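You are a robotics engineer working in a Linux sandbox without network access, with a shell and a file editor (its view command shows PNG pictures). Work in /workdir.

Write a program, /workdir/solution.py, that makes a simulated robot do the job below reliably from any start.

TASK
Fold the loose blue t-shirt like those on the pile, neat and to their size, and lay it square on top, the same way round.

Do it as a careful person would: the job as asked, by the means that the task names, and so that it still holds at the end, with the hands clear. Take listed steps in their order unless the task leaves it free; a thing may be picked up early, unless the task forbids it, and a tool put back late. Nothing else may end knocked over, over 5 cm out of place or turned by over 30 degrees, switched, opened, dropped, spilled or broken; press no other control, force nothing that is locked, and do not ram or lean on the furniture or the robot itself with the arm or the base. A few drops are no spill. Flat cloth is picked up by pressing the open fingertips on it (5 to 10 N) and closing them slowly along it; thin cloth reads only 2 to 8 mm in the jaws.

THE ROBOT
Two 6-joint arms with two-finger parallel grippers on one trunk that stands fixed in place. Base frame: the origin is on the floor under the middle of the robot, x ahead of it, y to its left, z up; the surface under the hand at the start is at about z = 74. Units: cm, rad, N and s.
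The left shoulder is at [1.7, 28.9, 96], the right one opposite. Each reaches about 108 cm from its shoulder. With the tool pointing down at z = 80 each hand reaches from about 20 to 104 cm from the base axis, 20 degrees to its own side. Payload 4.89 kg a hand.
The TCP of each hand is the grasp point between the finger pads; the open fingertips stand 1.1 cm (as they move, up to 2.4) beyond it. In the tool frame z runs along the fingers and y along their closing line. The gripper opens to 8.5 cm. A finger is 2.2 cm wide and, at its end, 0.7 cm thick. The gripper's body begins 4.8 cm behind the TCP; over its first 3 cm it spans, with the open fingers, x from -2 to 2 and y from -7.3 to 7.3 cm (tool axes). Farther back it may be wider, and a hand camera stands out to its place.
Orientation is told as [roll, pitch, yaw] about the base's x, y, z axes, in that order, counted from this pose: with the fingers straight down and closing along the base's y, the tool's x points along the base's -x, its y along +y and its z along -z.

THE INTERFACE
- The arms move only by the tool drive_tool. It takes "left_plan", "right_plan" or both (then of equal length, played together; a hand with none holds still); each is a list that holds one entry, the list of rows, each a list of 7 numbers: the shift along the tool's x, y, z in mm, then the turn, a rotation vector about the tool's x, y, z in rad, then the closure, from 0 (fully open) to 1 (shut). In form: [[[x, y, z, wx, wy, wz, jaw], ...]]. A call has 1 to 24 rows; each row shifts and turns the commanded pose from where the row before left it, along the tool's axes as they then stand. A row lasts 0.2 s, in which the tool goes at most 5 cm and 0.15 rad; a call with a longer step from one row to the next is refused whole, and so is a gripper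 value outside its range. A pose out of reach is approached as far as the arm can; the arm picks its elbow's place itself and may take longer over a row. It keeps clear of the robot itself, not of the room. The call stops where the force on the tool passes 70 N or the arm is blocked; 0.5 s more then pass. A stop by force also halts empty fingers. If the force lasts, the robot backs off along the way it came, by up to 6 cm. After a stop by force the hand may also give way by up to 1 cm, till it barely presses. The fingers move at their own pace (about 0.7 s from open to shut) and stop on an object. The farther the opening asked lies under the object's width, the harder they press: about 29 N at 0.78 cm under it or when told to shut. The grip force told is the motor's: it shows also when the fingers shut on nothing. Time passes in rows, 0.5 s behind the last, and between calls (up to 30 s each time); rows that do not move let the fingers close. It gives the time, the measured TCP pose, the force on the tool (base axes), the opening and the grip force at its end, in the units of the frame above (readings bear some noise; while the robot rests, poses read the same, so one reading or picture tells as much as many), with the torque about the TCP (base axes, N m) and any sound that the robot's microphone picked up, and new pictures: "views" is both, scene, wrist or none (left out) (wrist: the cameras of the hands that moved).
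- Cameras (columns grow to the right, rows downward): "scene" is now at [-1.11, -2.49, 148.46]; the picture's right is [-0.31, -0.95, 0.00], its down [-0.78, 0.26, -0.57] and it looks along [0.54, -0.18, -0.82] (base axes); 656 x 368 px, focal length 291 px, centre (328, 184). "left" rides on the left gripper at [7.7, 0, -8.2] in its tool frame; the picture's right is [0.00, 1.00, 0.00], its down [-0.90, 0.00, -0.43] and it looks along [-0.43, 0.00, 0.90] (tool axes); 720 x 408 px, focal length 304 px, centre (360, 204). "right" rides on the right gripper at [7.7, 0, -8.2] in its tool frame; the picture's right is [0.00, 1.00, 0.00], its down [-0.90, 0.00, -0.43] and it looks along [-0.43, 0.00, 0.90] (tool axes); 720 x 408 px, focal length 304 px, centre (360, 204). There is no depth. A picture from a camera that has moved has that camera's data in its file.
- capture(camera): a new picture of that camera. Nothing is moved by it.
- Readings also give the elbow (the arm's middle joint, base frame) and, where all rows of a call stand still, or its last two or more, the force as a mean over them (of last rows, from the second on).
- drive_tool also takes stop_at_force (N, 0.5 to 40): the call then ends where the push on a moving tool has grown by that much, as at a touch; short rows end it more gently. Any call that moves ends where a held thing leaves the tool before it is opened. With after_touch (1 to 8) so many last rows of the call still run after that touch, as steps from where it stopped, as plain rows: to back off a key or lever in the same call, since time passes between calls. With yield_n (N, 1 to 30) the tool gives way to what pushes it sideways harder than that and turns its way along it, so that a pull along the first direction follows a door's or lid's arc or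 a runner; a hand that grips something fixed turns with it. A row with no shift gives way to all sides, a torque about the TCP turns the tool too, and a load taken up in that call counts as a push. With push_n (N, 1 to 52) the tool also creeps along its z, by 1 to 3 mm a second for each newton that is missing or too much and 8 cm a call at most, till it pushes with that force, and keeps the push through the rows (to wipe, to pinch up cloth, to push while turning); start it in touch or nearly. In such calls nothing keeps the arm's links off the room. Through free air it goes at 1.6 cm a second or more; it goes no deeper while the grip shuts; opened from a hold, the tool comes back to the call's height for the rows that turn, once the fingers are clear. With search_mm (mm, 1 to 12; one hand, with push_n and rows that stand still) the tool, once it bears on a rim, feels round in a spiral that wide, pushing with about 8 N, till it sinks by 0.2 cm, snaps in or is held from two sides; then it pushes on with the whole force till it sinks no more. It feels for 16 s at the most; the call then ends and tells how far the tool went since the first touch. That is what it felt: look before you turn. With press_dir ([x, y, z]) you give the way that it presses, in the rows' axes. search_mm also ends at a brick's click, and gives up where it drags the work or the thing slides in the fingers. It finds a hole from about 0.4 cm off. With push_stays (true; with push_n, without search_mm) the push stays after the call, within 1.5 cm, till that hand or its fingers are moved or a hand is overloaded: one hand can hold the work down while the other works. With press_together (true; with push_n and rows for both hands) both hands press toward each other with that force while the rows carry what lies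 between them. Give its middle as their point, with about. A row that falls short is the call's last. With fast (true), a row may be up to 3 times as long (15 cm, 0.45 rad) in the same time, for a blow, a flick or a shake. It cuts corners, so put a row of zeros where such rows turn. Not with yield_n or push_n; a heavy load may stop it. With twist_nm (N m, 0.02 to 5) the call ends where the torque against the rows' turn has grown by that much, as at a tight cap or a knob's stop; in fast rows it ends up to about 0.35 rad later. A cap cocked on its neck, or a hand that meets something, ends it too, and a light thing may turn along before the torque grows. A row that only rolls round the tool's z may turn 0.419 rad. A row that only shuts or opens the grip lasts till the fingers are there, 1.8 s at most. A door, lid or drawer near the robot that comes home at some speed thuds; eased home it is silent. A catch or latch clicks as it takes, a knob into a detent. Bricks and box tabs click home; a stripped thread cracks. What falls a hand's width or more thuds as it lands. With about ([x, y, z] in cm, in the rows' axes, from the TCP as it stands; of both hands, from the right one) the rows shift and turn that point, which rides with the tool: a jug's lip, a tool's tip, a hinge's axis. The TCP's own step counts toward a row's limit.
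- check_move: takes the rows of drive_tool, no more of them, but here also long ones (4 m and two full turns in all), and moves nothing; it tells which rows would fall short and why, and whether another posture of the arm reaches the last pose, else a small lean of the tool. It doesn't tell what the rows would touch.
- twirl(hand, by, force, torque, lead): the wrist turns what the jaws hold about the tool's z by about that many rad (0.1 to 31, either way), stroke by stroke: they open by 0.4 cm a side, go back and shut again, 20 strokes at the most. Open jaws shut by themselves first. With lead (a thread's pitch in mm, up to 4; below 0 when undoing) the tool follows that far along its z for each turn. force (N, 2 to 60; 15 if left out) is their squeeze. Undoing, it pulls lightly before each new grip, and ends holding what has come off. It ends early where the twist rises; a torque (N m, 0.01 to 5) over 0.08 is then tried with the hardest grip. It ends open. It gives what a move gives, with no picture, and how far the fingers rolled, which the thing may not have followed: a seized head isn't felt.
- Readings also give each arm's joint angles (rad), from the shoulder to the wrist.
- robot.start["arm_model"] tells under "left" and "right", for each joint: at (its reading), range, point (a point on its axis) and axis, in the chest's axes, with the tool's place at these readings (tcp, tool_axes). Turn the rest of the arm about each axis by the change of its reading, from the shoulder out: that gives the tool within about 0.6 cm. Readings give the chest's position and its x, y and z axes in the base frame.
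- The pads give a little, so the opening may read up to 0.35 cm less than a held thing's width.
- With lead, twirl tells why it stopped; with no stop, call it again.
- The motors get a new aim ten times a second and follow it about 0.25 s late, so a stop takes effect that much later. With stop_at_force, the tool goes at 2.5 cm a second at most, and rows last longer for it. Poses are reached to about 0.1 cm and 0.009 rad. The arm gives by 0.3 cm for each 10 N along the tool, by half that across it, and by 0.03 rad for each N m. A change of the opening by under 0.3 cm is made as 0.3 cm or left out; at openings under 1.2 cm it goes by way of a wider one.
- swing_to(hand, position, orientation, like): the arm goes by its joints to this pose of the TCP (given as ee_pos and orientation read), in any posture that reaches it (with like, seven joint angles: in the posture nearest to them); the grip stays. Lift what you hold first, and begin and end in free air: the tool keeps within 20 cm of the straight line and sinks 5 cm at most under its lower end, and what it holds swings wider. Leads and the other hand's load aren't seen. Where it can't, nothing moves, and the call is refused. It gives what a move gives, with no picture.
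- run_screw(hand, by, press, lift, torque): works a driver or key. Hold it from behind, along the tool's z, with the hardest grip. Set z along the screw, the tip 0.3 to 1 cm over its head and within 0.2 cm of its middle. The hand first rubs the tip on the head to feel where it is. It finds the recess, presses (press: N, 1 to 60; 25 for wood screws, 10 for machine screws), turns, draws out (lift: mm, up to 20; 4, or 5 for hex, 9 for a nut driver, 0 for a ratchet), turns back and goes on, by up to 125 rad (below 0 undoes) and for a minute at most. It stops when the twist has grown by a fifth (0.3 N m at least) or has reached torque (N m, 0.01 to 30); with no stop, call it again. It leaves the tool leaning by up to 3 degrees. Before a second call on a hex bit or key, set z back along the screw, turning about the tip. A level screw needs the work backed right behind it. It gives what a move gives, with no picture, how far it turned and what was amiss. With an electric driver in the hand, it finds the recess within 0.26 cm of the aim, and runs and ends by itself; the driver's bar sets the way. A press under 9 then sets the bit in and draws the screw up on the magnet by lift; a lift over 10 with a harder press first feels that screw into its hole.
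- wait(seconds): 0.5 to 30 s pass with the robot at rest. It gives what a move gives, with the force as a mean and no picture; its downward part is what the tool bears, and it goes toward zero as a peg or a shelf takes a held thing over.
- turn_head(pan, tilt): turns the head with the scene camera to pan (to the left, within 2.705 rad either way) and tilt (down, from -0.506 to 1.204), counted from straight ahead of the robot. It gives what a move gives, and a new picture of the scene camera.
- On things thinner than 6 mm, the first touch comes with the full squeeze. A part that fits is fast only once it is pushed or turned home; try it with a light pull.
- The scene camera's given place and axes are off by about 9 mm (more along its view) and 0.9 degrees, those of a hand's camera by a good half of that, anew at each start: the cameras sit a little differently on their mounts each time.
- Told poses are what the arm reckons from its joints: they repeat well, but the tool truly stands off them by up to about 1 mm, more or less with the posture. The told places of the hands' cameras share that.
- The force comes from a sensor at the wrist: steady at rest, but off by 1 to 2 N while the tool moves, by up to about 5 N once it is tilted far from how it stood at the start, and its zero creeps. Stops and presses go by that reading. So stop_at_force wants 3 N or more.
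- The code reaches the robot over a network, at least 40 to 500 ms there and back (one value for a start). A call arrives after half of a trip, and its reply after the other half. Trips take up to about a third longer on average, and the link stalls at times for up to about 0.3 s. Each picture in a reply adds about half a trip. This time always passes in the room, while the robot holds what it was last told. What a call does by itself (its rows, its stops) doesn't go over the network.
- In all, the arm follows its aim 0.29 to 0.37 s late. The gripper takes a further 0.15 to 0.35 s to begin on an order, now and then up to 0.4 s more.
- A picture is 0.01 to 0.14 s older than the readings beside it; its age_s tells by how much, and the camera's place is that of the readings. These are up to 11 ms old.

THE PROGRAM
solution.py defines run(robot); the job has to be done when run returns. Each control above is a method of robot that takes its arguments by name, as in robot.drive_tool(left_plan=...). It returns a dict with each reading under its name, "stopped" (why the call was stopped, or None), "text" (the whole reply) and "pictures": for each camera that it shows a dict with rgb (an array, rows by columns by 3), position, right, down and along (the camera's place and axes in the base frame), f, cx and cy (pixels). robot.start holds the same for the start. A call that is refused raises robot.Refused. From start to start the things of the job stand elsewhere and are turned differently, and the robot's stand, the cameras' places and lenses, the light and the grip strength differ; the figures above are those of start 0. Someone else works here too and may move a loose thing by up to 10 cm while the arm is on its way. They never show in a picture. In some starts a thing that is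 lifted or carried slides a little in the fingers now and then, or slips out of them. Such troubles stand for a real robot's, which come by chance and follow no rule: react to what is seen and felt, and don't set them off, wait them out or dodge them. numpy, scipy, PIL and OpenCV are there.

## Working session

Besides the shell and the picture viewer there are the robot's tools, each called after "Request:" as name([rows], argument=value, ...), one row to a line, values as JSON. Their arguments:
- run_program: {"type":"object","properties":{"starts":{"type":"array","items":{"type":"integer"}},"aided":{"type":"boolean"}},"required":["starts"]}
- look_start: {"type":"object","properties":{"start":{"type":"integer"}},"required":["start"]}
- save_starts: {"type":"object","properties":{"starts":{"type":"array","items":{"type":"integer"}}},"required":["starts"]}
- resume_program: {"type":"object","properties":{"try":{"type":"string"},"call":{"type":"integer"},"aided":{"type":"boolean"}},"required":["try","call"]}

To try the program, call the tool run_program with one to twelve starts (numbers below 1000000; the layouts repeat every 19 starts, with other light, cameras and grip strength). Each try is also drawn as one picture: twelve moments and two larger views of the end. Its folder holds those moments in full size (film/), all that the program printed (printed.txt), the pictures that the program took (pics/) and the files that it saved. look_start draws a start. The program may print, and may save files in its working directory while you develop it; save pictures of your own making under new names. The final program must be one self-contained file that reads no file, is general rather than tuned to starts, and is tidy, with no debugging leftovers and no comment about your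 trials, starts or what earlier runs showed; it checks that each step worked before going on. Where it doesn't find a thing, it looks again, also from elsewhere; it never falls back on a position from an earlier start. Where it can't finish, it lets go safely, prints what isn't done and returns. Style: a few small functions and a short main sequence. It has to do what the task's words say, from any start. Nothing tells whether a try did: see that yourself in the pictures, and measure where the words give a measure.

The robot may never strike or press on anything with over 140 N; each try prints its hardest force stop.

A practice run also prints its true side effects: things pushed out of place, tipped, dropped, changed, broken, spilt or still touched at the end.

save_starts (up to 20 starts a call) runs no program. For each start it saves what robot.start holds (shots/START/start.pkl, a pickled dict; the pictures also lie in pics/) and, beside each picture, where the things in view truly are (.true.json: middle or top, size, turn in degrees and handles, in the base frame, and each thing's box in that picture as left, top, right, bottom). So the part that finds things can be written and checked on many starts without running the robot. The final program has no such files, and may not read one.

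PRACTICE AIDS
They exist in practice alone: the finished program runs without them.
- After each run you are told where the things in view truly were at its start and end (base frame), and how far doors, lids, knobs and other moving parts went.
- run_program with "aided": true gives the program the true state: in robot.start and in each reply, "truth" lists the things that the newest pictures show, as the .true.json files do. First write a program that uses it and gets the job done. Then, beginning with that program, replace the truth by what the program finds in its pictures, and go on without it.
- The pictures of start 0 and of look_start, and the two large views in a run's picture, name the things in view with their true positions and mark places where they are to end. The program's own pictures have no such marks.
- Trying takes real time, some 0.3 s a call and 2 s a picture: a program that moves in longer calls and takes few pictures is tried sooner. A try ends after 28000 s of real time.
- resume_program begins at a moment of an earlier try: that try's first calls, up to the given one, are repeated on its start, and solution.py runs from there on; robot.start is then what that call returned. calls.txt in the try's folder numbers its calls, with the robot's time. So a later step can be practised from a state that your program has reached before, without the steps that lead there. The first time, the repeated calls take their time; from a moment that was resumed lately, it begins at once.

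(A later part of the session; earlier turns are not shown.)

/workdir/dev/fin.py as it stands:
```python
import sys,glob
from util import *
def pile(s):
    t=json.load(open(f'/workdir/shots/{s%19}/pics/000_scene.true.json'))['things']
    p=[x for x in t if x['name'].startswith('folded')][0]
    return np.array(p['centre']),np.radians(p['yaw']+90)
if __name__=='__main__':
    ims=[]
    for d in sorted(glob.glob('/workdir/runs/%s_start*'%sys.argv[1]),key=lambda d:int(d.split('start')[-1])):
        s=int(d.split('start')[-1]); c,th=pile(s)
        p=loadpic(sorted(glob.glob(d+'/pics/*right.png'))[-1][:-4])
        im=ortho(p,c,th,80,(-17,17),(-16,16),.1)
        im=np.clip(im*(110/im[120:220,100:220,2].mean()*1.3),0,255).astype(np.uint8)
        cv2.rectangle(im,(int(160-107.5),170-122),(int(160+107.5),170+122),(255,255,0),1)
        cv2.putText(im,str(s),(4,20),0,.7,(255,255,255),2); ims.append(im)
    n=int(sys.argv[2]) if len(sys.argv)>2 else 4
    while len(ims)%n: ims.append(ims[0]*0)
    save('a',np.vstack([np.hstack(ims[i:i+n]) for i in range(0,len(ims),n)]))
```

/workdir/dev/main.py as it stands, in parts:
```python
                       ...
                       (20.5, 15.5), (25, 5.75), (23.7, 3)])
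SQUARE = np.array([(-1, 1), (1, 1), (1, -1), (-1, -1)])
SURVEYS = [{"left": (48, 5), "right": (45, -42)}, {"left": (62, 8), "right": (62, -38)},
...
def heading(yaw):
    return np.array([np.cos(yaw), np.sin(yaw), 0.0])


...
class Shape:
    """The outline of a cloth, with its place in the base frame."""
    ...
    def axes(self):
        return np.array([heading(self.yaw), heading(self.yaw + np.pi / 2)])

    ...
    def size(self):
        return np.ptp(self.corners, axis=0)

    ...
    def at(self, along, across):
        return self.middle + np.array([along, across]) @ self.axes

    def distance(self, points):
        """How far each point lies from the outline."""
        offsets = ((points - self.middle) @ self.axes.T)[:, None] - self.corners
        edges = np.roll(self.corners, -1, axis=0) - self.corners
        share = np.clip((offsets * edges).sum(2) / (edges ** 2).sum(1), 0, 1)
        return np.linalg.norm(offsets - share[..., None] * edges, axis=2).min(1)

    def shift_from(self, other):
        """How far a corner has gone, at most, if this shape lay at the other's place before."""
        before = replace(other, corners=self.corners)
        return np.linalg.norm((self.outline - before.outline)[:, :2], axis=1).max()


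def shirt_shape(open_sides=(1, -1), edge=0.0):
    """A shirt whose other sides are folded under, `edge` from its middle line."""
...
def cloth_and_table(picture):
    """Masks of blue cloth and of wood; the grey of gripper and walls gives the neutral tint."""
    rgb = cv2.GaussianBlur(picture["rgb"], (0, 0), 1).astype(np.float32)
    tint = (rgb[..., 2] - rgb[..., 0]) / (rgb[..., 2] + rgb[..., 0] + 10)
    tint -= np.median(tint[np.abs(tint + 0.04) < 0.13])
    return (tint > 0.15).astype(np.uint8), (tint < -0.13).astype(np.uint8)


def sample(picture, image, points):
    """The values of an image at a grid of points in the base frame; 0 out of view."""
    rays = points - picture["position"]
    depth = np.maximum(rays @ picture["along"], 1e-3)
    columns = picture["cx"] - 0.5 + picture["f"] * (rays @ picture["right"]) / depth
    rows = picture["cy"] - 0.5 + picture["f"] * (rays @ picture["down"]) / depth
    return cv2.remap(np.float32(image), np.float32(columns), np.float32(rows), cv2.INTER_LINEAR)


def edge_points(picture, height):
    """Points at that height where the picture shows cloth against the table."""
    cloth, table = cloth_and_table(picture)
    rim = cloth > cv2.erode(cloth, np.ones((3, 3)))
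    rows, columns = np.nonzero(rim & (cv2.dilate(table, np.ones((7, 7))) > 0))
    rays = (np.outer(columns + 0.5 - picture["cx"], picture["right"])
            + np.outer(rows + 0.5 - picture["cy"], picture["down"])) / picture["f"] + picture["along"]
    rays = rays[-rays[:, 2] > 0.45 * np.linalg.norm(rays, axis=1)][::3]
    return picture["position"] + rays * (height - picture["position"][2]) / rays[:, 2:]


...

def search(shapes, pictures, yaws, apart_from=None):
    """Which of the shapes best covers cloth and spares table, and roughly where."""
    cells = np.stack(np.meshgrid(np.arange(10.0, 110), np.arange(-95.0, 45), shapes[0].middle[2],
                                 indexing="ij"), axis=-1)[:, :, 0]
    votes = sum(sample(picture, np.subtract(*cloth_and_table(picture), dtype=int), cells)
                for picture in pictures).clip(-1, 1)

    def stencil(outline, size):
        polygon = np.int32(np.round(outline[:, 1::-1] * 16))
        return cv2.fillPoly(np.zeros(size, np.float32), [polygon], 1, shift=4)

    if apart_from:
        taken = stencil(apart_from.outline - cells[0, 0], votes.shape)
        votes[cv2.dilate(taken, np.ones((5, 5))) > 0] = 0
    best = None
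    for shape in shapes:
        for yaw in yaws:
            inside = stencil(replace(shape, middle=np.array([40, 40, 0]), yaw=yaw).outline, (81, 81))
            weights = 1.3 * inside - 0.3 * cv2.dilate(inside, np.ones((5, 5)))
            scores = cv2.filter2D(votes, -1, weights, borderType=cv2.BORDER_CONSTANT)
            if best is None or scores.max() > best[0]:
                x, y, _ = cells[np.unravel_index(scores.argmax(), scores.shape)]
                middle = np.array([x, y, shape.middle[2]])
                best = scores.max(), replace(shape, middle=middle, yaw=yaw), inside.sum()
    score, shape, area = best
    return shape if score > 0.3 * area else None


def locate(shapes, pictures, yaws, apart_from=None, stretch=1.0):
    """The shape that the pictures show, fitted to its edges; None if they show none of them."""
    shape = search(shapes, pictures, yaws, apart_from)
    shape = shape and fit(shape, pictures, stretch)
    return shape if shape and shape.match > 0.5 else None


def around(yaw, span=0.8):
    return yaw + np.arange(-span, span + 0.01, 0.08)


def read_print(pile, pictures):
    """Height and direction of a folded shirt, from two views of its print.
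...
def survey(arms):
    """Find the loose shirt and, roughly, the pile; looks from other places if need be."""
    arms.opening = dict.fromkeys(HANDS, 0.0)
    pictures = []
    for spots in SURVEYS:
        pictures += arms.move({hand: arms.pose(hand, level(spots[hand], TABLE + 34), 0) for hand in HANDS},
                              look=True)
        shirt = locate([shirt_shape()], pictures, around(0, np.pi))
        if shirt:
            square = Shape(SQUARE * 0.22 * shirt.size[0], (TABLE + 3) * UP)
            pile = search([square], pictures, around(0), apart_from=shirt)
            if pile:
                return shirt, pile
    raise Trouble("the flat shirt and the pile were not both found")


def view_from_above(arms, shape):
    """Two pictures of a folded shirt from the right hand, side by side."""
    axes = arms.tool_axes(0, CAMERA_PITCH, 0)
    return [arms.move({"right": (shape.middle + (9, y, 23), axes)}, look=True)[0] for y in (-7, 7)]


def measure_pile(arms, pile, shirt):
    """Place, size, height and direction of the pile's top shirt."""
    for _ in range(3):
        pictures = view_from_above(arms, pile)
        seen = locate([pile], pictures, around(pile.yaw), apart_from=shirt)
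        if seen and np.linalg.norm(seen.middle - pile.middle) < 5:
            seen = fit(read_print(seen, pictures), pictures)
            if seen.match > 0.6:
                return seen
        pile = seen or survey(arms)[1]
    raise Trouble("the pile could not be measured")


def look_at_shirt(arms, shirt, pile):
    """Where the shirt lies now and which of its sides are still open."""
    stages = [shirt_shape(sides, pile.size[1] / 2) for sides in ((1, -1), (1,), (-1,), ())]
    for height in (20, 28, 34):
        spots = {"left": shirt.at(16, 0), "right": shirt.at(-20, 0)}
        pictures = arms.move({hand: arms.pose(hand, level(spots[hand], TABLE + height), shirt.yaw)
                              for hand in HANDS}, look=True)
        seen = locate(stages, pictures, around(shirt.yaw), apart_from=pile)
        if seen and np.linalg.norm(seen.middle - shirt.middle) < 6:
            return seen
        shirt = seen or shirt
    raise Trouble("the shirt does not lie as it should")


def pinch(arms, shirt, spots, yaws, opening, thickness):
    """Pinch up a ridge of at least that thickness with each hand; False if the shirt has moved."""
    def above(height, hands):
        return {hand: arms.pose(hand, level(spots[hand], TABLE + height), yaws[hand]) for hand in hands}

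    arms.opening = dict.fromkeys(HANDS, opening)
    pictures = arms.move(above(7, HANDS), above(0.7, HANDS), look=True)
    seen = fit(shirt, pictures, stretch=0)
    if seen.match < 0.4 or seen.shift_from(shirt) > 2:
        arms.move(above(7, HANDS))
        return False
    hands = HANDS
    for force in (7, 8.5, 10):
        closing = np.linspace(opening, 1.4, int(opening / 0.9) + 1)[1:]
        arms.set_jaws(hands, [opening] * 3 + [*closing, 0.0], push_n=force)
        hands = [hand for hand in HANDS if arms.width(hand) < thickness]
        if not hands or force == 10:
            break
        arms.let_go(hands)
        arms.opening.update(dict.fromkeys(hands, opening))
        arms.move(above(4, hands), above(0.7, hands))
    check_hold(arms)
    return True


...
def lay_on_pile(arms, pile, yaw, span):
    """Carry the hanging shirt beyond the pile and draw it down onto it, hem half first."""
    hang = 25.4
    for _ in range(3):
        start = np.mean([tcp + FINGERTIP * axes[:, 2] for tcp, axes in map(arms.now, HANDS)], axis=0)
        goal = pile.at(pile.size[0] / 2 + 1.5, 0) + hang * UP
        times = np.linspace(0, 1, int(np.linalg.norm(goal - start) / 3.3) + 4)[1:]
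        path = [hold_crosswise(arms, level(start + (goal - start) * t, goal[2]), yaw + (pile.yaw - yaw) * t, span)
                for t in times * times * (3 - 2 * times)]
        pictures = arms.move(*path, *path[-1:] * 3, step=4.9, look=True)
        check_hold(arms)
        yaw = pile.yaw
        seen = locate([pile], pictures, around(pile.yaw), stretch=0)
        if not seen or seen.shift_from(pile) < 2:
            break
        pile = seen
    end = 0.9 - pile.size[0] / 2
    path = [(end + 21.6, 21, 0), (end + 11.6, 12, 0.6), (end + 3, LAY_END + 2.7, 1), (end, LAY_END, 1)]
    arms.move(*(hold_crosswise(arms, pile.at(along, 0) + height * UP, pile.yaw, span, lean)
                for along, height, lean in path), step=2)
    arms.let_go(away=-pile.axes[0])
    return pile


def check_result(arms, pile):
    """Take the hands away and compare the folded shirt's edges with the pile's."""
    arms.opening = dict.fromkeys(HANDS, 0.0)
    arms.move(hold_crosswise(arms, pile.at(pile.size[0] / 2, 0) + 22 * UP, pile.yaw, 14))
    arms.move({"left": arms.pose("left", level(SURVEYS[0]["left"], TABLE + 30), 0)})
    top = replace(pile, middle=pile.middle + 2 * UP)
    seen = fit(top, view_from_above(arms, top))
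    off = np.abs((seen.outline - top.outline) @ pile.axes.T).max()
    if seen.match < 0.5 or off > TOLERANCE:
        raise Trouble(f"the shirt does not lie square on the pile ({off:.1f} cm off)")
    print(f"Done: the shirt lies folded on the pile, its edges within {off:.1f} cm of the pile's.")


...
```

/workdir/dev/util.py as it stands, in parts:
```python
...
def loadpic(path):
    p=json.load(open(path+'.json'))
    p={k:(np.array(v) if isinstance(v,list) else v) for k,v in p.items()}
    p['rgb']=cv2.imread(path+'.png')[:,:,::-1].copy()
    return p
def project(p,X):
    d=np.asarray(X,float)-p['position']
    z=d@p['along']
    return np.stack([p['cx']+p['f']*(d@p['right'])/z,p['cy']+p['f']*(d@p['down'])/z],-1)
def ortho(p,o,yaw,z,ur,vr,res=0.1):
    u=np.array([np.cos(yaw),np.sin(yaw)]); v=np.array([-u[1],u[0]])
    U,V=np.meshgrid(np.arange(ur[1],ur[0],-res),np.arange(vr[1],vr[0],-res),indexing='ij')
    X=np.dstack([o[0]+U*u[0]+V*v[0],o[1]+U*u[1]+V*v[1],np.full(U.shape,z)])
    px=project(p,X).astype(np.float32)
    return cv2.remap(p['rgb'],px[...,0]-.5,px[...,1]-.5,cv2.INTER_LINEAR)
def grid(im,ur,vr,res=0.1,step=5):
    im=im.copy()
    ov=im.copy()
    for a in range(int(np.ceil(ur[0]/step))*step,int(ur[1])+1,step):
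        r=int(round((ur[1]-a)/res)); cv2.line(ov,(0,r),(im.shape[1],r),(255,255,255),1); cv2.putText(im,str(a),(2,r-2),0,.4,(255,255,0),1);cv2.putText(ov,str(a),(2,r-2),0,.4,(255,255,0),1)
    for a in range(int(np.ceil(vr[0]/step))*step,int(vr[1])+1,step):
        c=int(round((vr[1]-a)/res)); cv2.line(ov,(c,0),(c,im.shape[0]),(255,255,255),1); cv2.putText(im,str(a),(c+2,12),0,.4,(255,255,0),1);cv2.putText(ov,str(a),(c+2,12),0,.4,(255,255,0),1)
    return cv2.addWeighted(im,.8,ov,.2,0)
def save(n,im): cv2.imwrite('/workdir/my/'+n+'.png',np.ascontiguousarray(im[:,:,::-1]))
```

View /workdir/runs/009_start206/film.png

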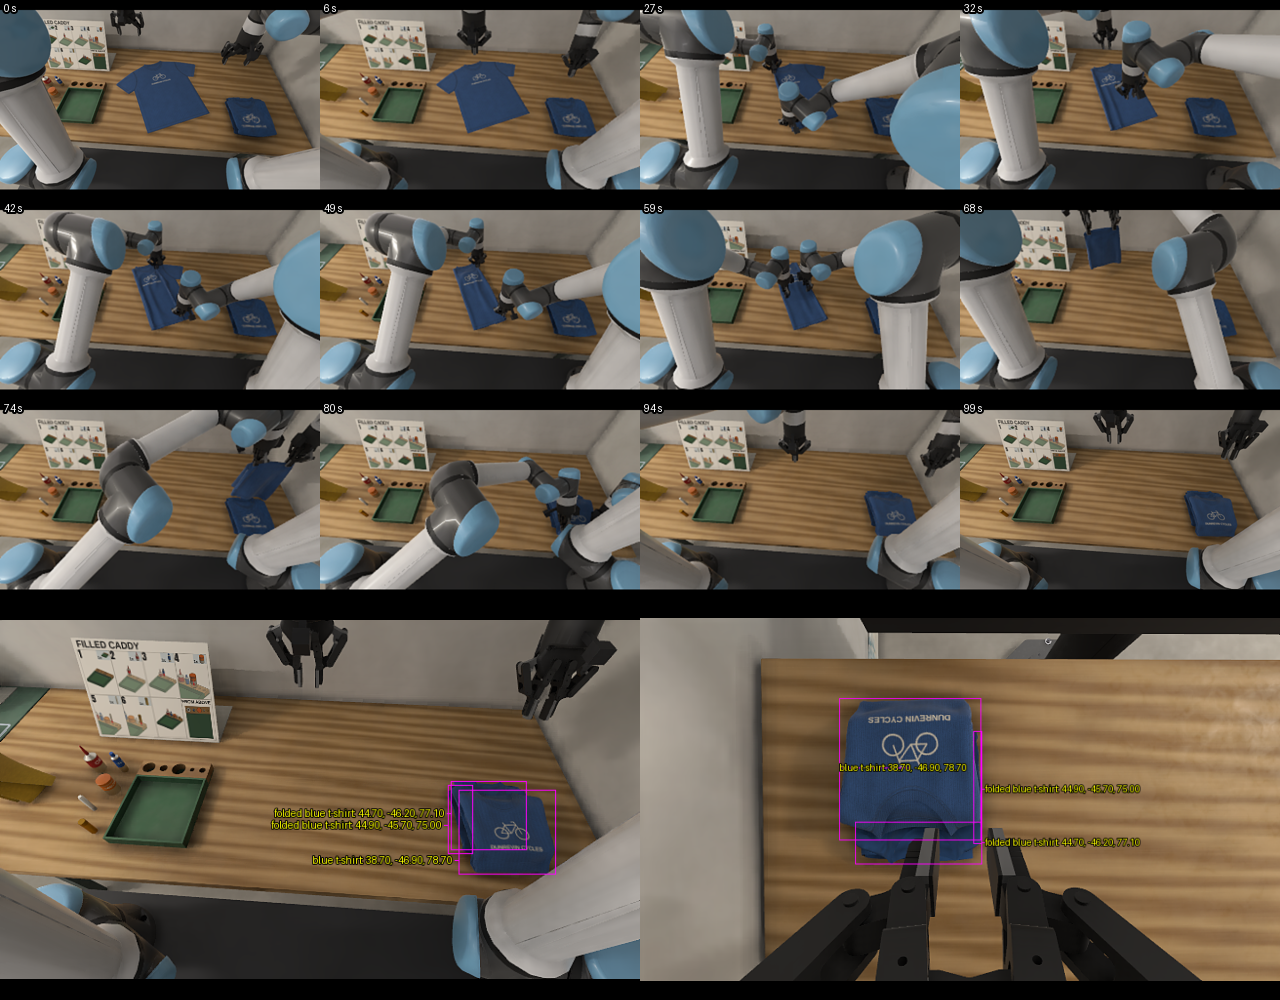

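```bash
cd /workdir/dev && grep -h -A1 'measure_pile' ../runs/009*/log.txt | grep measure; cat > ov.py <<'EOF'
import glob,pickle,sys
from main import *
from util import loadpic,project,ortho,save
np.set_printoptions(precision=2,suppress=True,linewidth=200)
def pics(run,n): return [loadpic(f[:-4]) for f in sorted(glob.glob(f'/workdir/runs/{run}/pics/{n:03d}_*.png'))]
def overlay(p,shapes,z=None,w=560):
    im=p['rgb'].copy(); im=np.clip(im*(120/im.mean()),0,255).astype(np.uint8)
    for s,c in zip(shapes,[(255,255,0),(255,0,255),(0,255,0)]):
        o=s.outline; X=np.vstack([np.linspace(a,b,30) for a,b in zip(o,np.roll(o,-1,0))]); X=X[(X-p['position'])@p['along']>1]
        for q in project(p,X):
            if abs(q).max()<2000: cv2.circle(im,tuple(np.int32(q)),1,c,-1)
    for q in project(p,edge_points(p,74.5)): cv2.circle(im,tuple(np.int32(q)),1,(255,0,0),-1)
    return cv2.resize(im,(w,w*408//720),interpolation=cv2.INTER_AREA)
def sheet(ims,n):
    while len(ims)%n: ims.append(ims[0]*0)
    save('a',np.vstack([np.hstack(ims[i:i+n]) for i in range(0,len(ims),n)]))
def events(run): return [(k,Shape(**v) if isinstance(k,str) else v) for k,v in pickle.load(open(f'/workdir/runs/{run}/truth.pkl','rb'))]
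EOF
ls ../runs/009_start205/pics | grep png | tr '\n' ' '; python - <<'EOF'
from ov import *
E=events('009_start205'); L=[v for k,v in E if k=='look_at_shirt']; M=[v for k,v in E if k=='measure_pile']
r='009_start205'
ims=[overlay(p,[M[0]],w=640) for p in pics(r,2)+pics(r,3)]+[overlay(p,[L[0]],w=640) for p in pics(r,4)]+[overlay(p,[L[-2]],w=640) for p in pics(r,24)]
print([p['age_s'] for p in pics(r,2)+pics(r,3)])
sheet(ims,2)
EOF
```

```text
    measure_pile mid[ 46.41 -52.56  77.9 ] yaw20.7 size[22.25 19.98] open() match0.93
    measure_pile mid[ 41.22 -47.19  77.5 ] yaw-12.7 size[22.21 20.1 ] open() match0.97
    measure_pile mid[ 42.23 -43.58  77.7 ] yaw16.2 size[22.32 19.99] open() match0.97
    measure_pile mid[ 48.43 -60.86  77.6 ] yaw12.5 size[22.25 19.95] open() match0.97
    measure_pile mid[ 38.64 -48.53  76.7 ] yaw-0.5 size[22.21 19.9 ] open() match0.96
    measure_pile mid[ 39.84 -46.39  76.2 ] yaw1.0 size[22.27 19.89] open() match0.96
000_left.png 000_right.png 000_scene.png 001_left.png 001_right.png 002_right.png 003_right.png 005_left.png 005_right.png 006_left.png 006_right.png 015_left.png 015_right.png 017_left.png 017_right.png 019_left.png 019_right.png 021_left.png 021_right.png 023_left.png 023_right.png 025_left.png 025_right.png 027_left.png 027_right.png 029_left.png 029_right.png 032_left.png 032_right.png 033_left.png 033_right.png 036_left.png 036_right.png 037_left.png 037_right.png [0.052, 0.046]
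```

View /workdir/my/a.png

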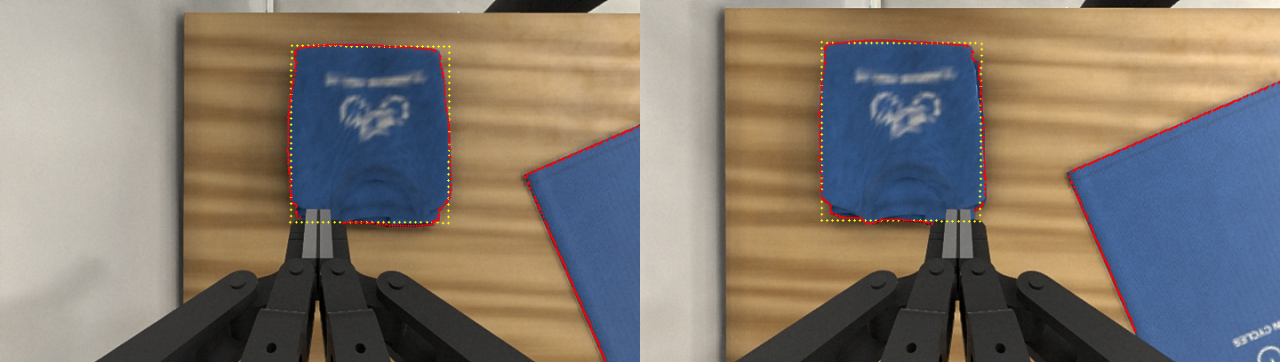

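```bash
cd /workdir/dev && python - <<'EOF'
import re
s=open('main.py').read()
old=s[s.index('def edge_points'):s.index('def search(')]
new='''def edge_rays(picture):
    """Lines of sight along which the picture shows cloth against the table."""
    cloth, table = cloth_and_table(picture)
    rim = cloth > cv2.erode(cloth, np.ones((3, 3)))
    rows, columns = np.nonzero(rim & (cv2.dilate(table, np.ones((7, 7))) > 0))
    rays = (np.outer(columns + 0.5 - picture["cx"], picture["right"])
            + np.outer(rows + 0.5 - picture["cy"], picture["down"])) / picture["f"] + picture["along"]
    return rays[-rays[:, 2] > 0.45 * np.linalg.norm(rays, axis=1)][::3]


def fit(shape, pictures, stretch=(0, 0)):
    """Shift, turn and stretch a shape onto the edges of cloth near it.

    `stretch` is how uncertain its length and width are, as shares. How far each camera
    sits off its told place, along its view, is fitted too.
    """
    rays = [edge_rays(picture) for picture in pictures]
    spread = np.array([4, 4, 0.2, *stretch] + [0.7] * len(pictures))

    def changed(x):
        dx, dy, turn, *grown = (x * spread)[:5]
        return replace(shape, middle=shape.middle + (dx, dy, 0), yaw=shape.yaw + turn,
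                       corners=shape.corners * np.add(grown, 1))

    def misses(x):
        eyes = [p["position"] + off * p["along"] for p, off in zip(pictures, (x * spread)[5:])]
        return changed(x).distance(np.vstack([eye + ray * (shape.middle[2] - eye[2]) / ray[:, 2:]
                                              for eye, ray in zip(eyes, rays)]))

    def costs(x, near):
        miss = misses(x)[near]
        return np.r_[20 * miss / np.sqrt(len(miss) * (1 + miss / 0.4)), x]

    x = np.zeros(len(spread))
    for reach in (4.0, 2.0, 1.2):
        near = misses(x) < reach
        if near.sum() < 30:
            return replace(shape, match=0.0)
        x = least_squares(costs, x, args=(near,), diff_step=None, ftol=1e-4).x
    miss = misses(x)
    return replace(changed(x), match=np.mean(miss[miss < 5] < 1.0))


'''
s=s.replace(old,new)
s=s.replace("apart_from=None, stretch=1.0):","apart_from=None, stretch=(0, 0)):")
s=s.replace("locate([shirt_shape()], pictures, around(0, np.pi))","locate([shirt_shape()], pictures, around(0, np.pi), stretch=SHIRT_STRETCH)")
s=s.replace("around(pile.yaw), apart_from=shirt)","around(pile.yaw), apart_from=shirt, stretch=PILE_STRETCH)")
s=s.replace("fit(read_print(seen, pictures), pictures)","fit(read_print(seen, pictures), pictures, PILE_STRETCH)")
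s=s.replace("around(shirt.yaw), apart_from=pile)","around(shirt.yaw), apart_from=pile, stretch=SHIRT_STRETCH)")
s=s.replace("fit(shirt, pictures, stretch=0)","fit(shirt, pictures)").replace("around(pile.yaw), stretch=0)","around(pile.yaw))")
s=s.replace("fit(top, view_from_above(arms, top))","fit(top, view_from_above(arms, top), PILE_STRETCH)")
s=s.replace("SQUARE = np","SHIRT_STRETCH, PILE_STRETCH = (0.02, 0.08), (0.5, 0.5)\nSQUARE = np")
s=s.replace(", diff_step=None","")
open('main.py','w').write(s)
s=open('ov.py').read()
s=s.replace("project(p,edge_points(p,74.5))","project(p,p['position']+edge_rays(p))")
s+='''
def looks(run):
    fs=sorted(glob.glob(f'/workdir/runs/{run}/pics/*[lr][ei][fg]*.png')); G={}
    for f in fs: G.setdefault(f.split('/')[-1][:3],[]).append(f[:-4])
    return [[loadpic(f) for f in G[k]] for k in sorted(G)][1:]
'''
open('ov.py','w').write(s)
EOF
python - <<'EOF'
from ov import *
import time
for s in (190,191,192,202,205,206):
    run=f'009_start{s}'; L=looks(run); E=events(run); pile=[v for k,v in E if k=='measure_pile'][0]
    T=[v for k,v in E if not isinstance(k,str) and v['name']=='blue t-shirt'][0]
    c=np.array(T['own_corners']); hem=(c[0]+c[1])/2; u=np.array(T['neck'])-hem; mid=hem+u*25/48.4; yaw=np.arctan2(u[1],u[0])
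    sh=None; out=[]; seen=set()
    for P in L[3:]:
        if len(P)<2: continue
        z=P[0]['position'][2]; t0=time.time()
        if 100<z<108:
            st=[shirt_shape(x,pile.size[1]/2) for x in ((1,-1),(1,),(-1,),())]
            r=locate(st,P,around(yaw),apart_from=pile,stretch=SHIRT_STRETCH)
            if r.open_sides in seen: sh=None; continue
            sh=r; seen.add(r.open_sides)
            if len(sh.open_sides)==2: out.append('err%s %.1f'%(sh.axes@(sh.middle-mid),np.degrees(sh.yaw-yaw)))
            out.append('| %s m%.2f'%(sh.size.round(1),sh.match))
        elif z<90 and sh:
            r=fit(sh,P); out.append('low %.1f m%.2f'%(r.shift_from(sh),r.match))
    print(s,*out,'%.2fs'%(time.time()-t0))
ims=[]
from fin import pile as tp
from util import grid
for s in (190,192,202,206):
    L=looks(f'009_start{s}'); c,th=tp(s)
    im=ortho(L[-1][0],c,th,80,(-17,17),(-16,16),.08); im=np.clip(im*(150/im[150:260,130:260,2].mean()),0,255).astype(np.uint8)
    cv2.rectangle(im,(int(200-107.5/.8),int(212-122/.8)),(int(200+107.5/.8),int(212+122/.8)),(255,255,0),1); ims.append(im)
sheet(ims,4)
EOF
```

```text
190 err[0.42 0.24] 0.2 | [49.9 55.8] m1.00 low 1.3 m1.00 | [49.5 36.4] m1.00 low 0.7 m1.00 | [48.8 18.4] m1.00 low 1.4 m1.00 0.00s
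191 err[-0.09  0.16] 0.4 | [48.9 54.7] m0.98 low 1.6 m1.00 | [48.3 35.9] m1.00 low 0.7 m1.00 | [47.7 18.3] m1.00 low 2.4 m0.84 0.00s
192 err[ 0.16 -0.09] -0.6 | [49.9 55.9] m1.00 low 0.9 m1.00 | [49.4 37.3] m1.00 low 0.4 m0.97 | [48.8 18.2] m1.00 low 0.5 m1.00 0.00sTraceback (most recent call last):
  File "<stdin>", line 14, in <module>
AttributeError: 'NoneType' object has no attribute 'open_sides'
```

View /workdir/my/a.png

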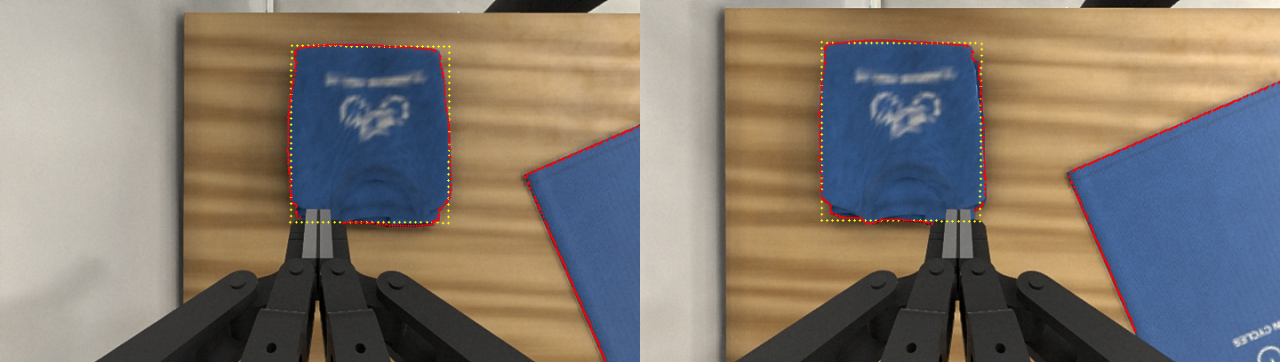

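```bash
cd /workdir/dev && cat > fin2.py <<'EOF'
from ov import *
from fin import pile as tp
def final(run,res=.1):
    s=int(run.split('start')[-1]); L=looks(run); c,th=tp(s)
    ims=[ortho(P[0],c,th,80,(-16,17),(-15,15),res) for P in L[-2:]]
    im=ims[0].copy(); n=im.shape[1]//2; im[:,n:]=ims[1][:,n:]   # each half from the view whose fingers are on the other side
    h,w=im.shape[:2]; im=np.clip(im*(160/im[h//3:2*h//3,w//3:2*w//3,2].mean()),0,255).astype(np.uint8)
    cv2.rectangle(im,(int((15-10.75)/res),int((17-12.2)/res)),(int((15+10.75)/res),int((17+12.2)/res)),(255,255,0),1)
    cv2.putText(im,'%d/%d'%(s,s%19),(4,20),0,.6,(255,255,255),2); return im
if __name__=='__main__':
    runs=sorted([d.split('/')[-1] for d in glob.glob('/workdir/runs/%s_start*'%sys.argv[1])],key=lambda d:int(d.split('start')[-1]))
    sheet([final(r) for r in runs if len(looks(r)[-1])==1],int(sys.argv[2]) if len(sys.argv)>2 else 6)
EOF
python - <<'EOF'
from ov import *
import time
for s in (190,191,192,202,205,206):
    run=f'009_start{s}'; L=looks(run); E=events(run); pile=[v for k,v in E if k=='measure_pile'][0]
    T=[v for k,v in E if not isinstance(k,str) and v['name']=='blue t-shirt'][0]
    c=np.array(T['own_corners']); hem=(c[0]+c[1])/2; u=np.array(T['neck'])-hem; mid=hem+u*25/48.4; yaw=np.arctan2(u[1],u[0])
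    sh=None; out=[]; seen=set()
    for P in L[3:]:
        if len(P)<2: continue
        z=P[1]['position'][2]; t0=time.time()
        if 100<z<108:
            st=[shirt_shape(x,pile.size[1]/2) for x in ((1,-1),(1,),(-1,),())]
            r=locate(st,P,around(yaw),apart_from=pile,stretch=SHIRT_STRETCH)
            if r is None or r.open_sides in seen: sh=None; continue
            sh=r; seen.add(r.open_sides)
            if len(sh.open_sides)==2: out.append('err%s %.1f'%(sh.axes@(sh.middle-mid),np.degrees(sh.yaw-yaw)))
            out.append('| %s m%.2f'%(sh.size.round(1),sh.match))
        elif z<90 and sh:
            r=fit(sh,P); spots=[(p['position']+p['along']*(75-p['position'][2])/p['along'][2]-sh.middle)@sh.axes.T for p in P]
            out.append('low %s m%.2f'%([(sh.axes@(r.at(*x)-sh.at(*x))).round(1).tolist() for x in spots],r.match))
    print(s,*out)
EOF
python fin2.py 009 4
```

```text
190 err[0.42 0.24] 0.2 | [49.9 55.8] m1.00 low [[-0.4, 1.0], [-0.4, 1.1]] m1.00 | [49.5 36.4] m1.00 low [[-0.4, 0.2], [-0.3, -0.3]] m1.00 | [48.8 18.4] m1.00 low [[0.3, -0.4], [-0.4, -0.4]] m1.00
191 err[-0.09  0.16] 0.4 | [48.9 54.7] m0.98 low [[-0.4, 1.2], [-0.4, 1.5]] m1.00 | [48.3 35.9] m1.00 low [[-0.4, -0.5], [-0.5, -0.1]] m1.00 | [47.7 18.3] m1.00 low [[0.9, 0.3], [-0.8, 0.4]] m0.84
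192 err[ 0.16 -0.09] -0.6 | [49.9 55.9] m1.00 low [[-0.1, -0.5], [-0.1, -0.9]] m1.00 | [49.4 37.3] m1.00 low [[-0.1, -0.1], [-0.1, 0.3]] m0.97 | [48.8 18.2] m1.00 low [[-0.2, -0.1], [0.2, -0.1]] m1.00
202 err[ 0.08 -0.84] -0.6 | [50.1 56.1] m1.00 low [[-0.1, 0.2], [-0.1, 0.3]] m0.99 | [49.6 36. ] m0.95 low [[-0.0, 0.5], [0.0, -1.2]] m0.99 | [48.9 19.1] m0.97 low [[-0.2, 0.7], [0.2, 0.7]] m1.00
205 err[-0.19  0.01] -0.3 | [49.9 55.8] m1.00 low [[-0.1, -0.2], [-0.1, -0.1]] m1.00 | [49.4 36.6] m1.00 low [[-0.0, 0.7], [-0.0, 0.2]] m1.00
206 err[-0.01  0.15] 0.5 | [49.8 55. ] m1.00 low [[-0.1, 0.5], [-0.1, 1.0]] m1.00 | [49.2 36.3] m0.98 low [[-0.5, 2.1], [-0.4, 0.4]] m1.00 | [48.4 18. ] m0.99 low [[0.3, 0.0], [-0.3, 0.0]] m0.74
```

View /workdir/my/a.png

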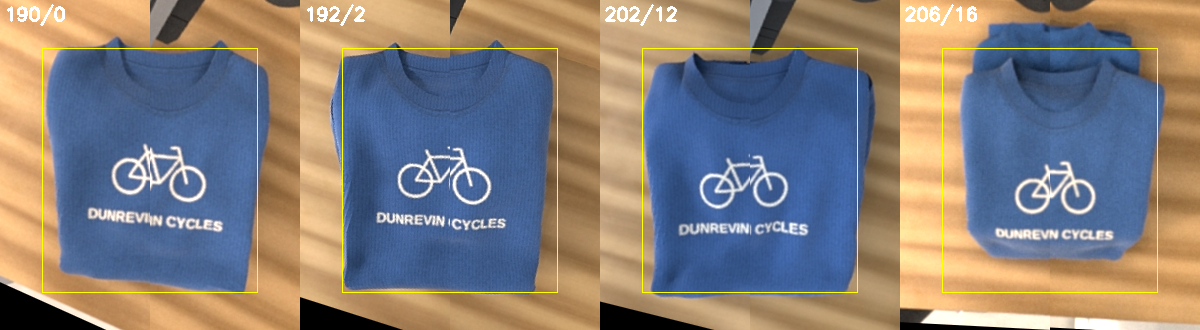

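```bash
cd /workdir/dev && cat an.py && python an.py 007
```

```text
import re,sys,glob,ast
for d in sorted(glob.glob('/workdir/runs/%s_start*'%sys.argv[1]),key=lambda d:int(d.split('start')[-1])):
    L=open(d+'/log.txt').read().split('\n')
    out=[];prev=''
    for l in L:
        if l.startswith('TRUTH'):
            own=ast.literal_eval(re.search(r'own\(u,v,z\) (\[\[.*?\]\])',l).group(1))
            out.append('%s %4.1f,%4.1f'%(prev[:3],own[0][1],own[1][1]))
        elif re.match(r'\d+ ',l): prev=l.split()[1]
    print(d.split('start')[-1].ljust(3),L[0][4:].ljust(11),' | '.join(out[1:-1]))
0   a 0.55 7.5  rel  5.0,-1.4 | lif  4.7,-3.0 | lif  4.4,-4.1 | lif  9.5,-5.9 | lif  9.6,-6.0 | car  7.4,-6.7 | lay  9.8,-6.8 | lay 10.9,-6.3 | rel 10.9,-6.3
1   b 0.55 7.5  rel  3.9,-4.0 | lif  4.4,-3.5 | lif  3.8,-3.8 | lif  8.8,-8.5 | lif  8.9,-8.6 | car  7.0,-9.4 | lay  7.5,-10.0 | lay  8.1,-10.9 | rel  8.1,-11.0
2   c 0.55 7.5  rel  3.7,-4.5 | lif  4.2,-4.1 | lif  4.2,-4.5 | lif  5.7,-6.1 | lif  5.6,-6.3 | car  4.8,-6.2 | lay  5.5,-6.4 | lay  5.8,-6.3 | rel  5.8,-6.3
3   a 0.47 7.5  rel  4.3,-2.1 | lif  5.8,-2.1 | lif  6.3,-1.9 | lif 10.3,-3.2 | lif 10.5,-3.2 | car  6.2,-4.1 | lay  8.8,-4.1 | lay 10.0,-3.6 | rel 10.0,-3.5
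4   b 0.47 7.5  rel  4.0,-3.7 | lif  4.5,-3.8 | lif  4.4,-3.6 | lif  5.4,-3.4 | lif  5.6,-3.6 | car  4.1,-3.3 | lay  4.3,-4.1 | lay  4.8,-3.6 | rel  4.7,-3.7
5   c 0.47 7.5  rel  3.7,-3.7 | lif  5.5,-3.5 | lif  5.5,-3.8 | lif  7.0,-4.6 | lif  7.0,-4.8 | car  5.7,-4.4 | lay  6.6,-5.0 | lay  5.7,-5.1 | rel  5.8,-5.0
8   a 0.4 7     rel  4.9,-2.1 | lif  6.7,-2.1 | lif  8.0,-2.2 | lif 11.8,-3.2 | lif 12.3,-3.2 | car  7.7,-4.3 | lay  9.4,-4.0 | lay 10.1,-4.3 | rel 10.1,-4.3
9   b 0.4 7     rel  3.2,-4.8 | lif  3.5,-5.3 | lif  4.3,-5.3 | lif  5.3,-5.8 | lif  4.8,-5.3 | car  2.6,-6.7 | lay  3.6,-5.9 | lay  4.9,-6.1 | rel  4.9,-6.1
11  c 0.4 7     rel  4.0,-4.1 | lif  6.3,-3.4 | lif  6.5,-3.4 | lif  8.6,-4.3 | lif  8.7,-4.4 | car  5.7,-4.9 | lay  7.5,-4.3 | lay  8.3,-6.3 | rel  8.4,-6.2
12  a 0.5 6.5   rel  4.2,-1.9 | lif  5.5,-1.5 | lif  6.8,-2.0 | lif  9.9,-3.8 | lif 10.3,-3.8 | car  4.6,-4.2 | lay  6.7,-3.8 | lay  6.3,-4.6 | rel  6.4,-4.6
13  b 0.5 6.5   rel  3.7,-2.8 | lif  2.6,-3.4 | lif  3.6,-2.8 | lif  7.2,-3.7 | lif  7.5,-3.5 | car  1.9,-5.9 | lay  2.9,-5.4 | lay  3.8,-5.4 | rel  3.7,-5.5
18  c 0.5 6.5   rel  3.0,-4.4 | lif  4.1,-3.3 | lif  5.8,-5.0 | lif  9.0,-7.5 | lif  9.1,-7.5 | car  5.7,-8.1 | lay  6.5,-8.5 | lay  8.3,-9.3 | rel  8.3,-9.3
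```

```bash
cd /workdir/dev && python - <<'EOF'
from ov import *
from fin import pile as tp
ims=[]
for s in (190,192,202):
    L=looks(f'009_start{s}')
    C=[P for P in L if len(P)==2 and P[1]['position'][2]>110][-1]
    ims+=[cv2.resize(np.clip(p['rgb']*(120/p['rgb'].mean()),0,255).astype(np.uint8)[:330,130:590],(400,287)) for p in C]
    c,th=tp(s); im=ortho(L[1][0],c,th,77.5,(-14.35,14.35),(-20,20),.1)[:287,:400]; im=np.clip(im*(120/im.mean()),0,255).astype(np.uint8)
    cv2.rectangle(im,(200-107,143-122),(200+107,143+122),(255,255,0),1); ims.append(im)
sheet(ims,3)
EOF
```

```text
(no output)
```

View /workdir/my/a.png

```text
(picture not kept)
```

```bash
cd /workdir/dev && python - <<'EOF'
s=open('main.py').read()
s=s.replace('''def fit(shape, pictures, stretch=(0, 0)):
    """Shift, turn and stretch a shape onto the edges of cloth near it.

    `stretch` is how uncertain its length and width are, as shares. How far each camera
    sits off its told place, along its view, is fitted too.
    """''','''def fit(shape, pictures, stretch=(0, 0), shift=4.0):
    """Shift, turn and stretch a shape onto the edges of cloth near it.

    `stretch` is how uncertain its length and width are, as shares, and `shift` how uncertain
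    its place is. How far each camera sits off its told place, along its view, is fitted too.
    """''')
s=s.replace("spread = np.array([4, 4, 0.2, *stretch]","spread = np.array([shift, shift, shift / 25, *stretch]")
open('main.py','w').write(s)
EOF
python - <<'EOF'
from ov import *
rng=np.random.default_rng(0)
cases=[]
for s in (190,191,192,202,205,206):
    run=f'009_start{s}'; L=looks(run); E=events(run); pile=[v for k,v in E if k=='measure_pile'][0]
    yaw=[v for k,v in E if k=='look_at_shirt'][0].yaw
    sh=None; seen=set()
    for P in L[3:]:
        if len(P)<2: continue
        z=P[1]['position'][2]
        if 100<z<108:
            r=locate([shirt_shape(x,pile.size[1]/2) for x in ((1,-1),(1,),(-1,),())],P,around(yaw),apart_from=pile,stretch=SHIRT_STRETCH)
            if r is None or r.open_sides in seen: sh=None; continue
            sh=r; seen.add(r.open_sides)
        elif z<90 and sh: cases.append((sh,P))
for shift in (0.15,0.3,0.6):
    R=[fit(sh,P,shift=shift) for sh,P in cases]
    print('prior',shift,'still:',' '.join('%.1f/%.2f'%(np.linalg.norm(r.middle-c[0].middle),r.match) for r,c in zip(R,cases)))
    for d in (2,3,5,9):
        o=[]
        for sh,P in cases:
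            m=replace(sh,middle=sh.middle+d*heading(rng.uniform(0,6.28))); r=fit(m,P,shift=shift)
            o.append('%.1f/%.2f'%(np.linalg.norm(r.middle-m.middle),r.match))
        print('      moved',d,' '.join(o))
EOF
```

```text
prior 0.15 still: 0.3/0.98 0.2/1.00 0.3/1.00 0.2/0.92 0.2/1.00 0.1/0.83 0.2/1.00 0.1/0.97 0.0/1.00 0.1/0.99 0.1/0.99 0.5/1.00 0.1/1.00 0.1/1.00 0.1/0.99 0.3/1.00 0.0/0.97
      moved 2 0.6/0.95 0.2/0.96 0.4/0.99 0.3/0.57 0.6/0.89 0.7/0.61 0.6/0.74 0.4/0.95 0.1/1.00 0.6/0.69 0.6/0.83 0.5/1.00 0.4/1.00 0.8/0.52 0.4/0.91 0.5/0.72 0.9/0.51
      moved 3 0.3/0.68 0.4/0.95 1.5/0.87 0.3/0.46 0.4/0.65 1.3/0.57 0.2/0.74 0.3/0.62 1.5/0.62 0.5/0.59 0.6/0.47 1.7/0.00 0.3/0.60 0.3/0.64 0.4/0.95 0.4/0.56 1.2/0.45
      moved 5 0.5/0.69 0.5/0.68 1.2/0.93 0.1/0.26 0.0/0.14 0.0/0.00 0.4/0.71 0.4/0.78 1.3/1.00 0.3/0.33 0.4/0.36 0.0/0.00 0.5/0.33 0.4/0.62 0.7/0.49 0.6/0.74 0.0/0.00
      moved 9 0.8/0.23 0.1/0.31 1.3/0.86 0.1/0.32 0.7/0.32 0.0/0.00 0.3/0.62 0.2/0.13 0.7/1.00 0.5/0.53 0.1/0.51 0.0/0.00 0.0/0.76 0.6/0.47 0.0/0.00 0.6/0.39 0.0/0.00
prior 0.3 still: 0.5/1.00 0.3/1.00 0.4/1.00 0.6/0.94 0.4/1.00 0.0/1.00 0.4/1.00 0.1/0.97 0.0/1.00 0.2/0.99 0.2/0.99 0.7/1.00 0.2/1.00 0.2/1.00 0.3/1.00 0.5/1.00 0.0/0.93
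      moved 2 0.6/1.00 1.6/1.00 0.7/1.00 1.7/0.91 0.9/0.96 0.8/0.86 1.5/0.99 1.2/0.96 0.9/1.00 1.7/0.99 1.7/0.92 0.2/1.00 0.7/1.00 1.5/1.00 1.3/1.00 1.1/0.99 1.2/0.59
      moved 3 1.0/0.91 1.1/0.93 1.1/1.00 2.5/0.99 1.5/0.98 1.5/0.68 2.2/1.00 2.5/0.97 2.4/1.00 2.3/0.99 2.3/0.86 1.5/1.00 2.1/1.00 1.4/0.94 0.9/0.86 1.4/1.00 2.0/0.55
      moved 5 1.2/0.65 1.2/0.11 0.0/0.00 1.3/0.66 2.7/0.89 2.5/0.63 1.5/0.50 1.5/0.81 2.1/1.00 1.3/0.26 1.1/0.74 0.2/1.00 1.9/0.95 0.1/0.25 1.4/0.58 1.9/0.54 3.9/0.55
      moved 9 0.0/0.00 2.2/0.29 0.0/0.00 0.3/0.24 0.4/0.72 0.0/0.00 0.3/0.54 1.1/0.35 0.0/0.00 0.6/0.41 1.0/0.50 0.0/0.00 0.4/0.83 0.9/0.75 0.3/1.00 0.4/0.70 0.0/0.00
prior 0.6 still: 1.0/1.00 0.4/1.00 0.4/1.00 1.1/1.00 0.5/1.00 0.2/0.85 0.6/1.00 0.2/0.97 0.0/1.00 0.2/0.99 0.3/0.99 0.7/1.00 0.2/1.00 0.4/1.00 0.6/1.00 0.7/1.00 0.0/0.76
      moved 2 2.2/0.94 1.4/0.99 0.3/1.00 0.6/1.00 1.5/1.00 1.0/0.86 1.4/1.00 2.0/0.97 1.5/1.00 2.0/0.99 2.2/0.99 2.5/1.00 1.5/1.00 1.5/1.00 2.1/1.00 0.5/1.00 0.1/0.74
      moved 3 1.9/0.95 1.8/1.00 2.2/1.00 3.0/0.92 3.2/1.00 2.7/0.89 3.1/1.00 2.5/0.97 1.8/1.00 2.8/0.99 3.1/0.99 3.6/1.00 2.3/1.00 1.8/1.00 1.8/0.91 3.0/1.00 1.0/0.72
      moved 5 3.3/1.00 5.0/0.99 0.0/0.00 4.0/0.99 4.7/1.00 0.0/0.00 4.0/1.00 4.6/0.96 3.1/1.00 2.6/0.97 4.7/0.99 4.2/1.00 3.1/0.47 4.3/1.00 3.4/0.91 4.4/0.99 4.0/0.63
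      moved 9 3.0/0.34 1.0/0.77 2.5/1.00 1.3/0.21 0.3/0.70 0.2/0.85 2.8/0.15 0.9/0.30 1.8/1.00 2.8/0.14 1.7/0.46 1.9/1.00 0.4/0.76 3.9/0.45 0.0/0.00 2.2/0.48 0.0/0.00
```

```bash
cd /workdir/dev && cat > strips.py <<'EOF'
from ov import *
from util import grid
def strip(run,res=.11):
    E=events(run); L=looks(run)
    i=[i for i,(k,v) in enumerate(E) if k=='look_at_shirt' and not v.open_sides][0]; sh=E[i][1]
    T=[v for k,v in E[:i] if not isinstance(k,str) and v['name']=='blue t-shirt'][-1]
    O=[P for P in L if len(P)==2 and 100<P[1]['position'][2]<108 and P[1]['right'][:2]@sh.axes[1][:2]>0.9]
    P=min(O,key=lambda P:-fit(sh,P).match)
    a,b=[ortho(p,sh.middle,sh.yaw,75,(-27,27),(-13,13),res) for p in P]
    a,b=[np.clip(x*(150/np.median(x[...,2][x[...,2]>x[...,0]+15])),0,255).astype(np.uint8) for x in (a,b)]
    n=int(29/res); im=np.vstack([a[:n],b[n:]]); im=grid(im,(-27,27),(-13,13),res,10)
    loc=lambda p:((np.array(p)-sh.middle)@sh.axes.T)
    for p in T['own_corners'][:2]+[T['neck']]:
        q=loc(p); cv2.circle(im,(int((13-q[1])/res),int((27-q[0])/res)),3,(255,0,0),-1)
    print(run,sh.size,'neck',loc(T['neck']),'hem own',[loc(p)[1].round(1) for p in T['own_corners'][:2]],'corners',[loc(p)[1].round(1) for p in T['corners']])
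    return im
if __name__=='__main__': sheet([strip(f'{sys.argv[1]}_start{s}') for s in sys.argv[2:]],len(sys.argv)-2)
EOF
python strips.py 009 190 191 192 202 206
```

```text
009_start190 [49.07 18.4 ] neck [23.09 -0.91] hem own [np.float64(3.2), np.float64(-2.9)] corners [np.float64(10.1), np.float64(-9.6), np.float64(-9.2), np.float64(7.5)]
009_start191 [47.76 18.33] neck [23.56 -1.08] hem own [np.float64(3.0), np.float64(-3.4)] corners [np.float64(10.6), np.float64(-9.8), np.float64(-6.9), np.float64(8.1)]
009_start192 [48.8  18.12] neck [23.23  1.3 ] hem own [np.float64(2.6), np.float64(-1.7)] corners [np.float64(9.1), np.float64(-9.6), np.float64(-8.0), np.float64(9.7)]
009_start202 [48.97 19.04] neck [23.27  1.81] hem own [np.float64(3.0), np.float64(-3.8)] corners [np.float64(10.7), np.float64(-9.3), np.float64(-8.3), np.float64(10.0)]
009_start206 [48.39 17.91] neck [23.36 -0.97] hem own [np.float64(2.8), np.float64(-3.1)] corners [np.float64(10.1), np.float64(-9.7), np.float64(-9.3), np.float64(8.1)]
```

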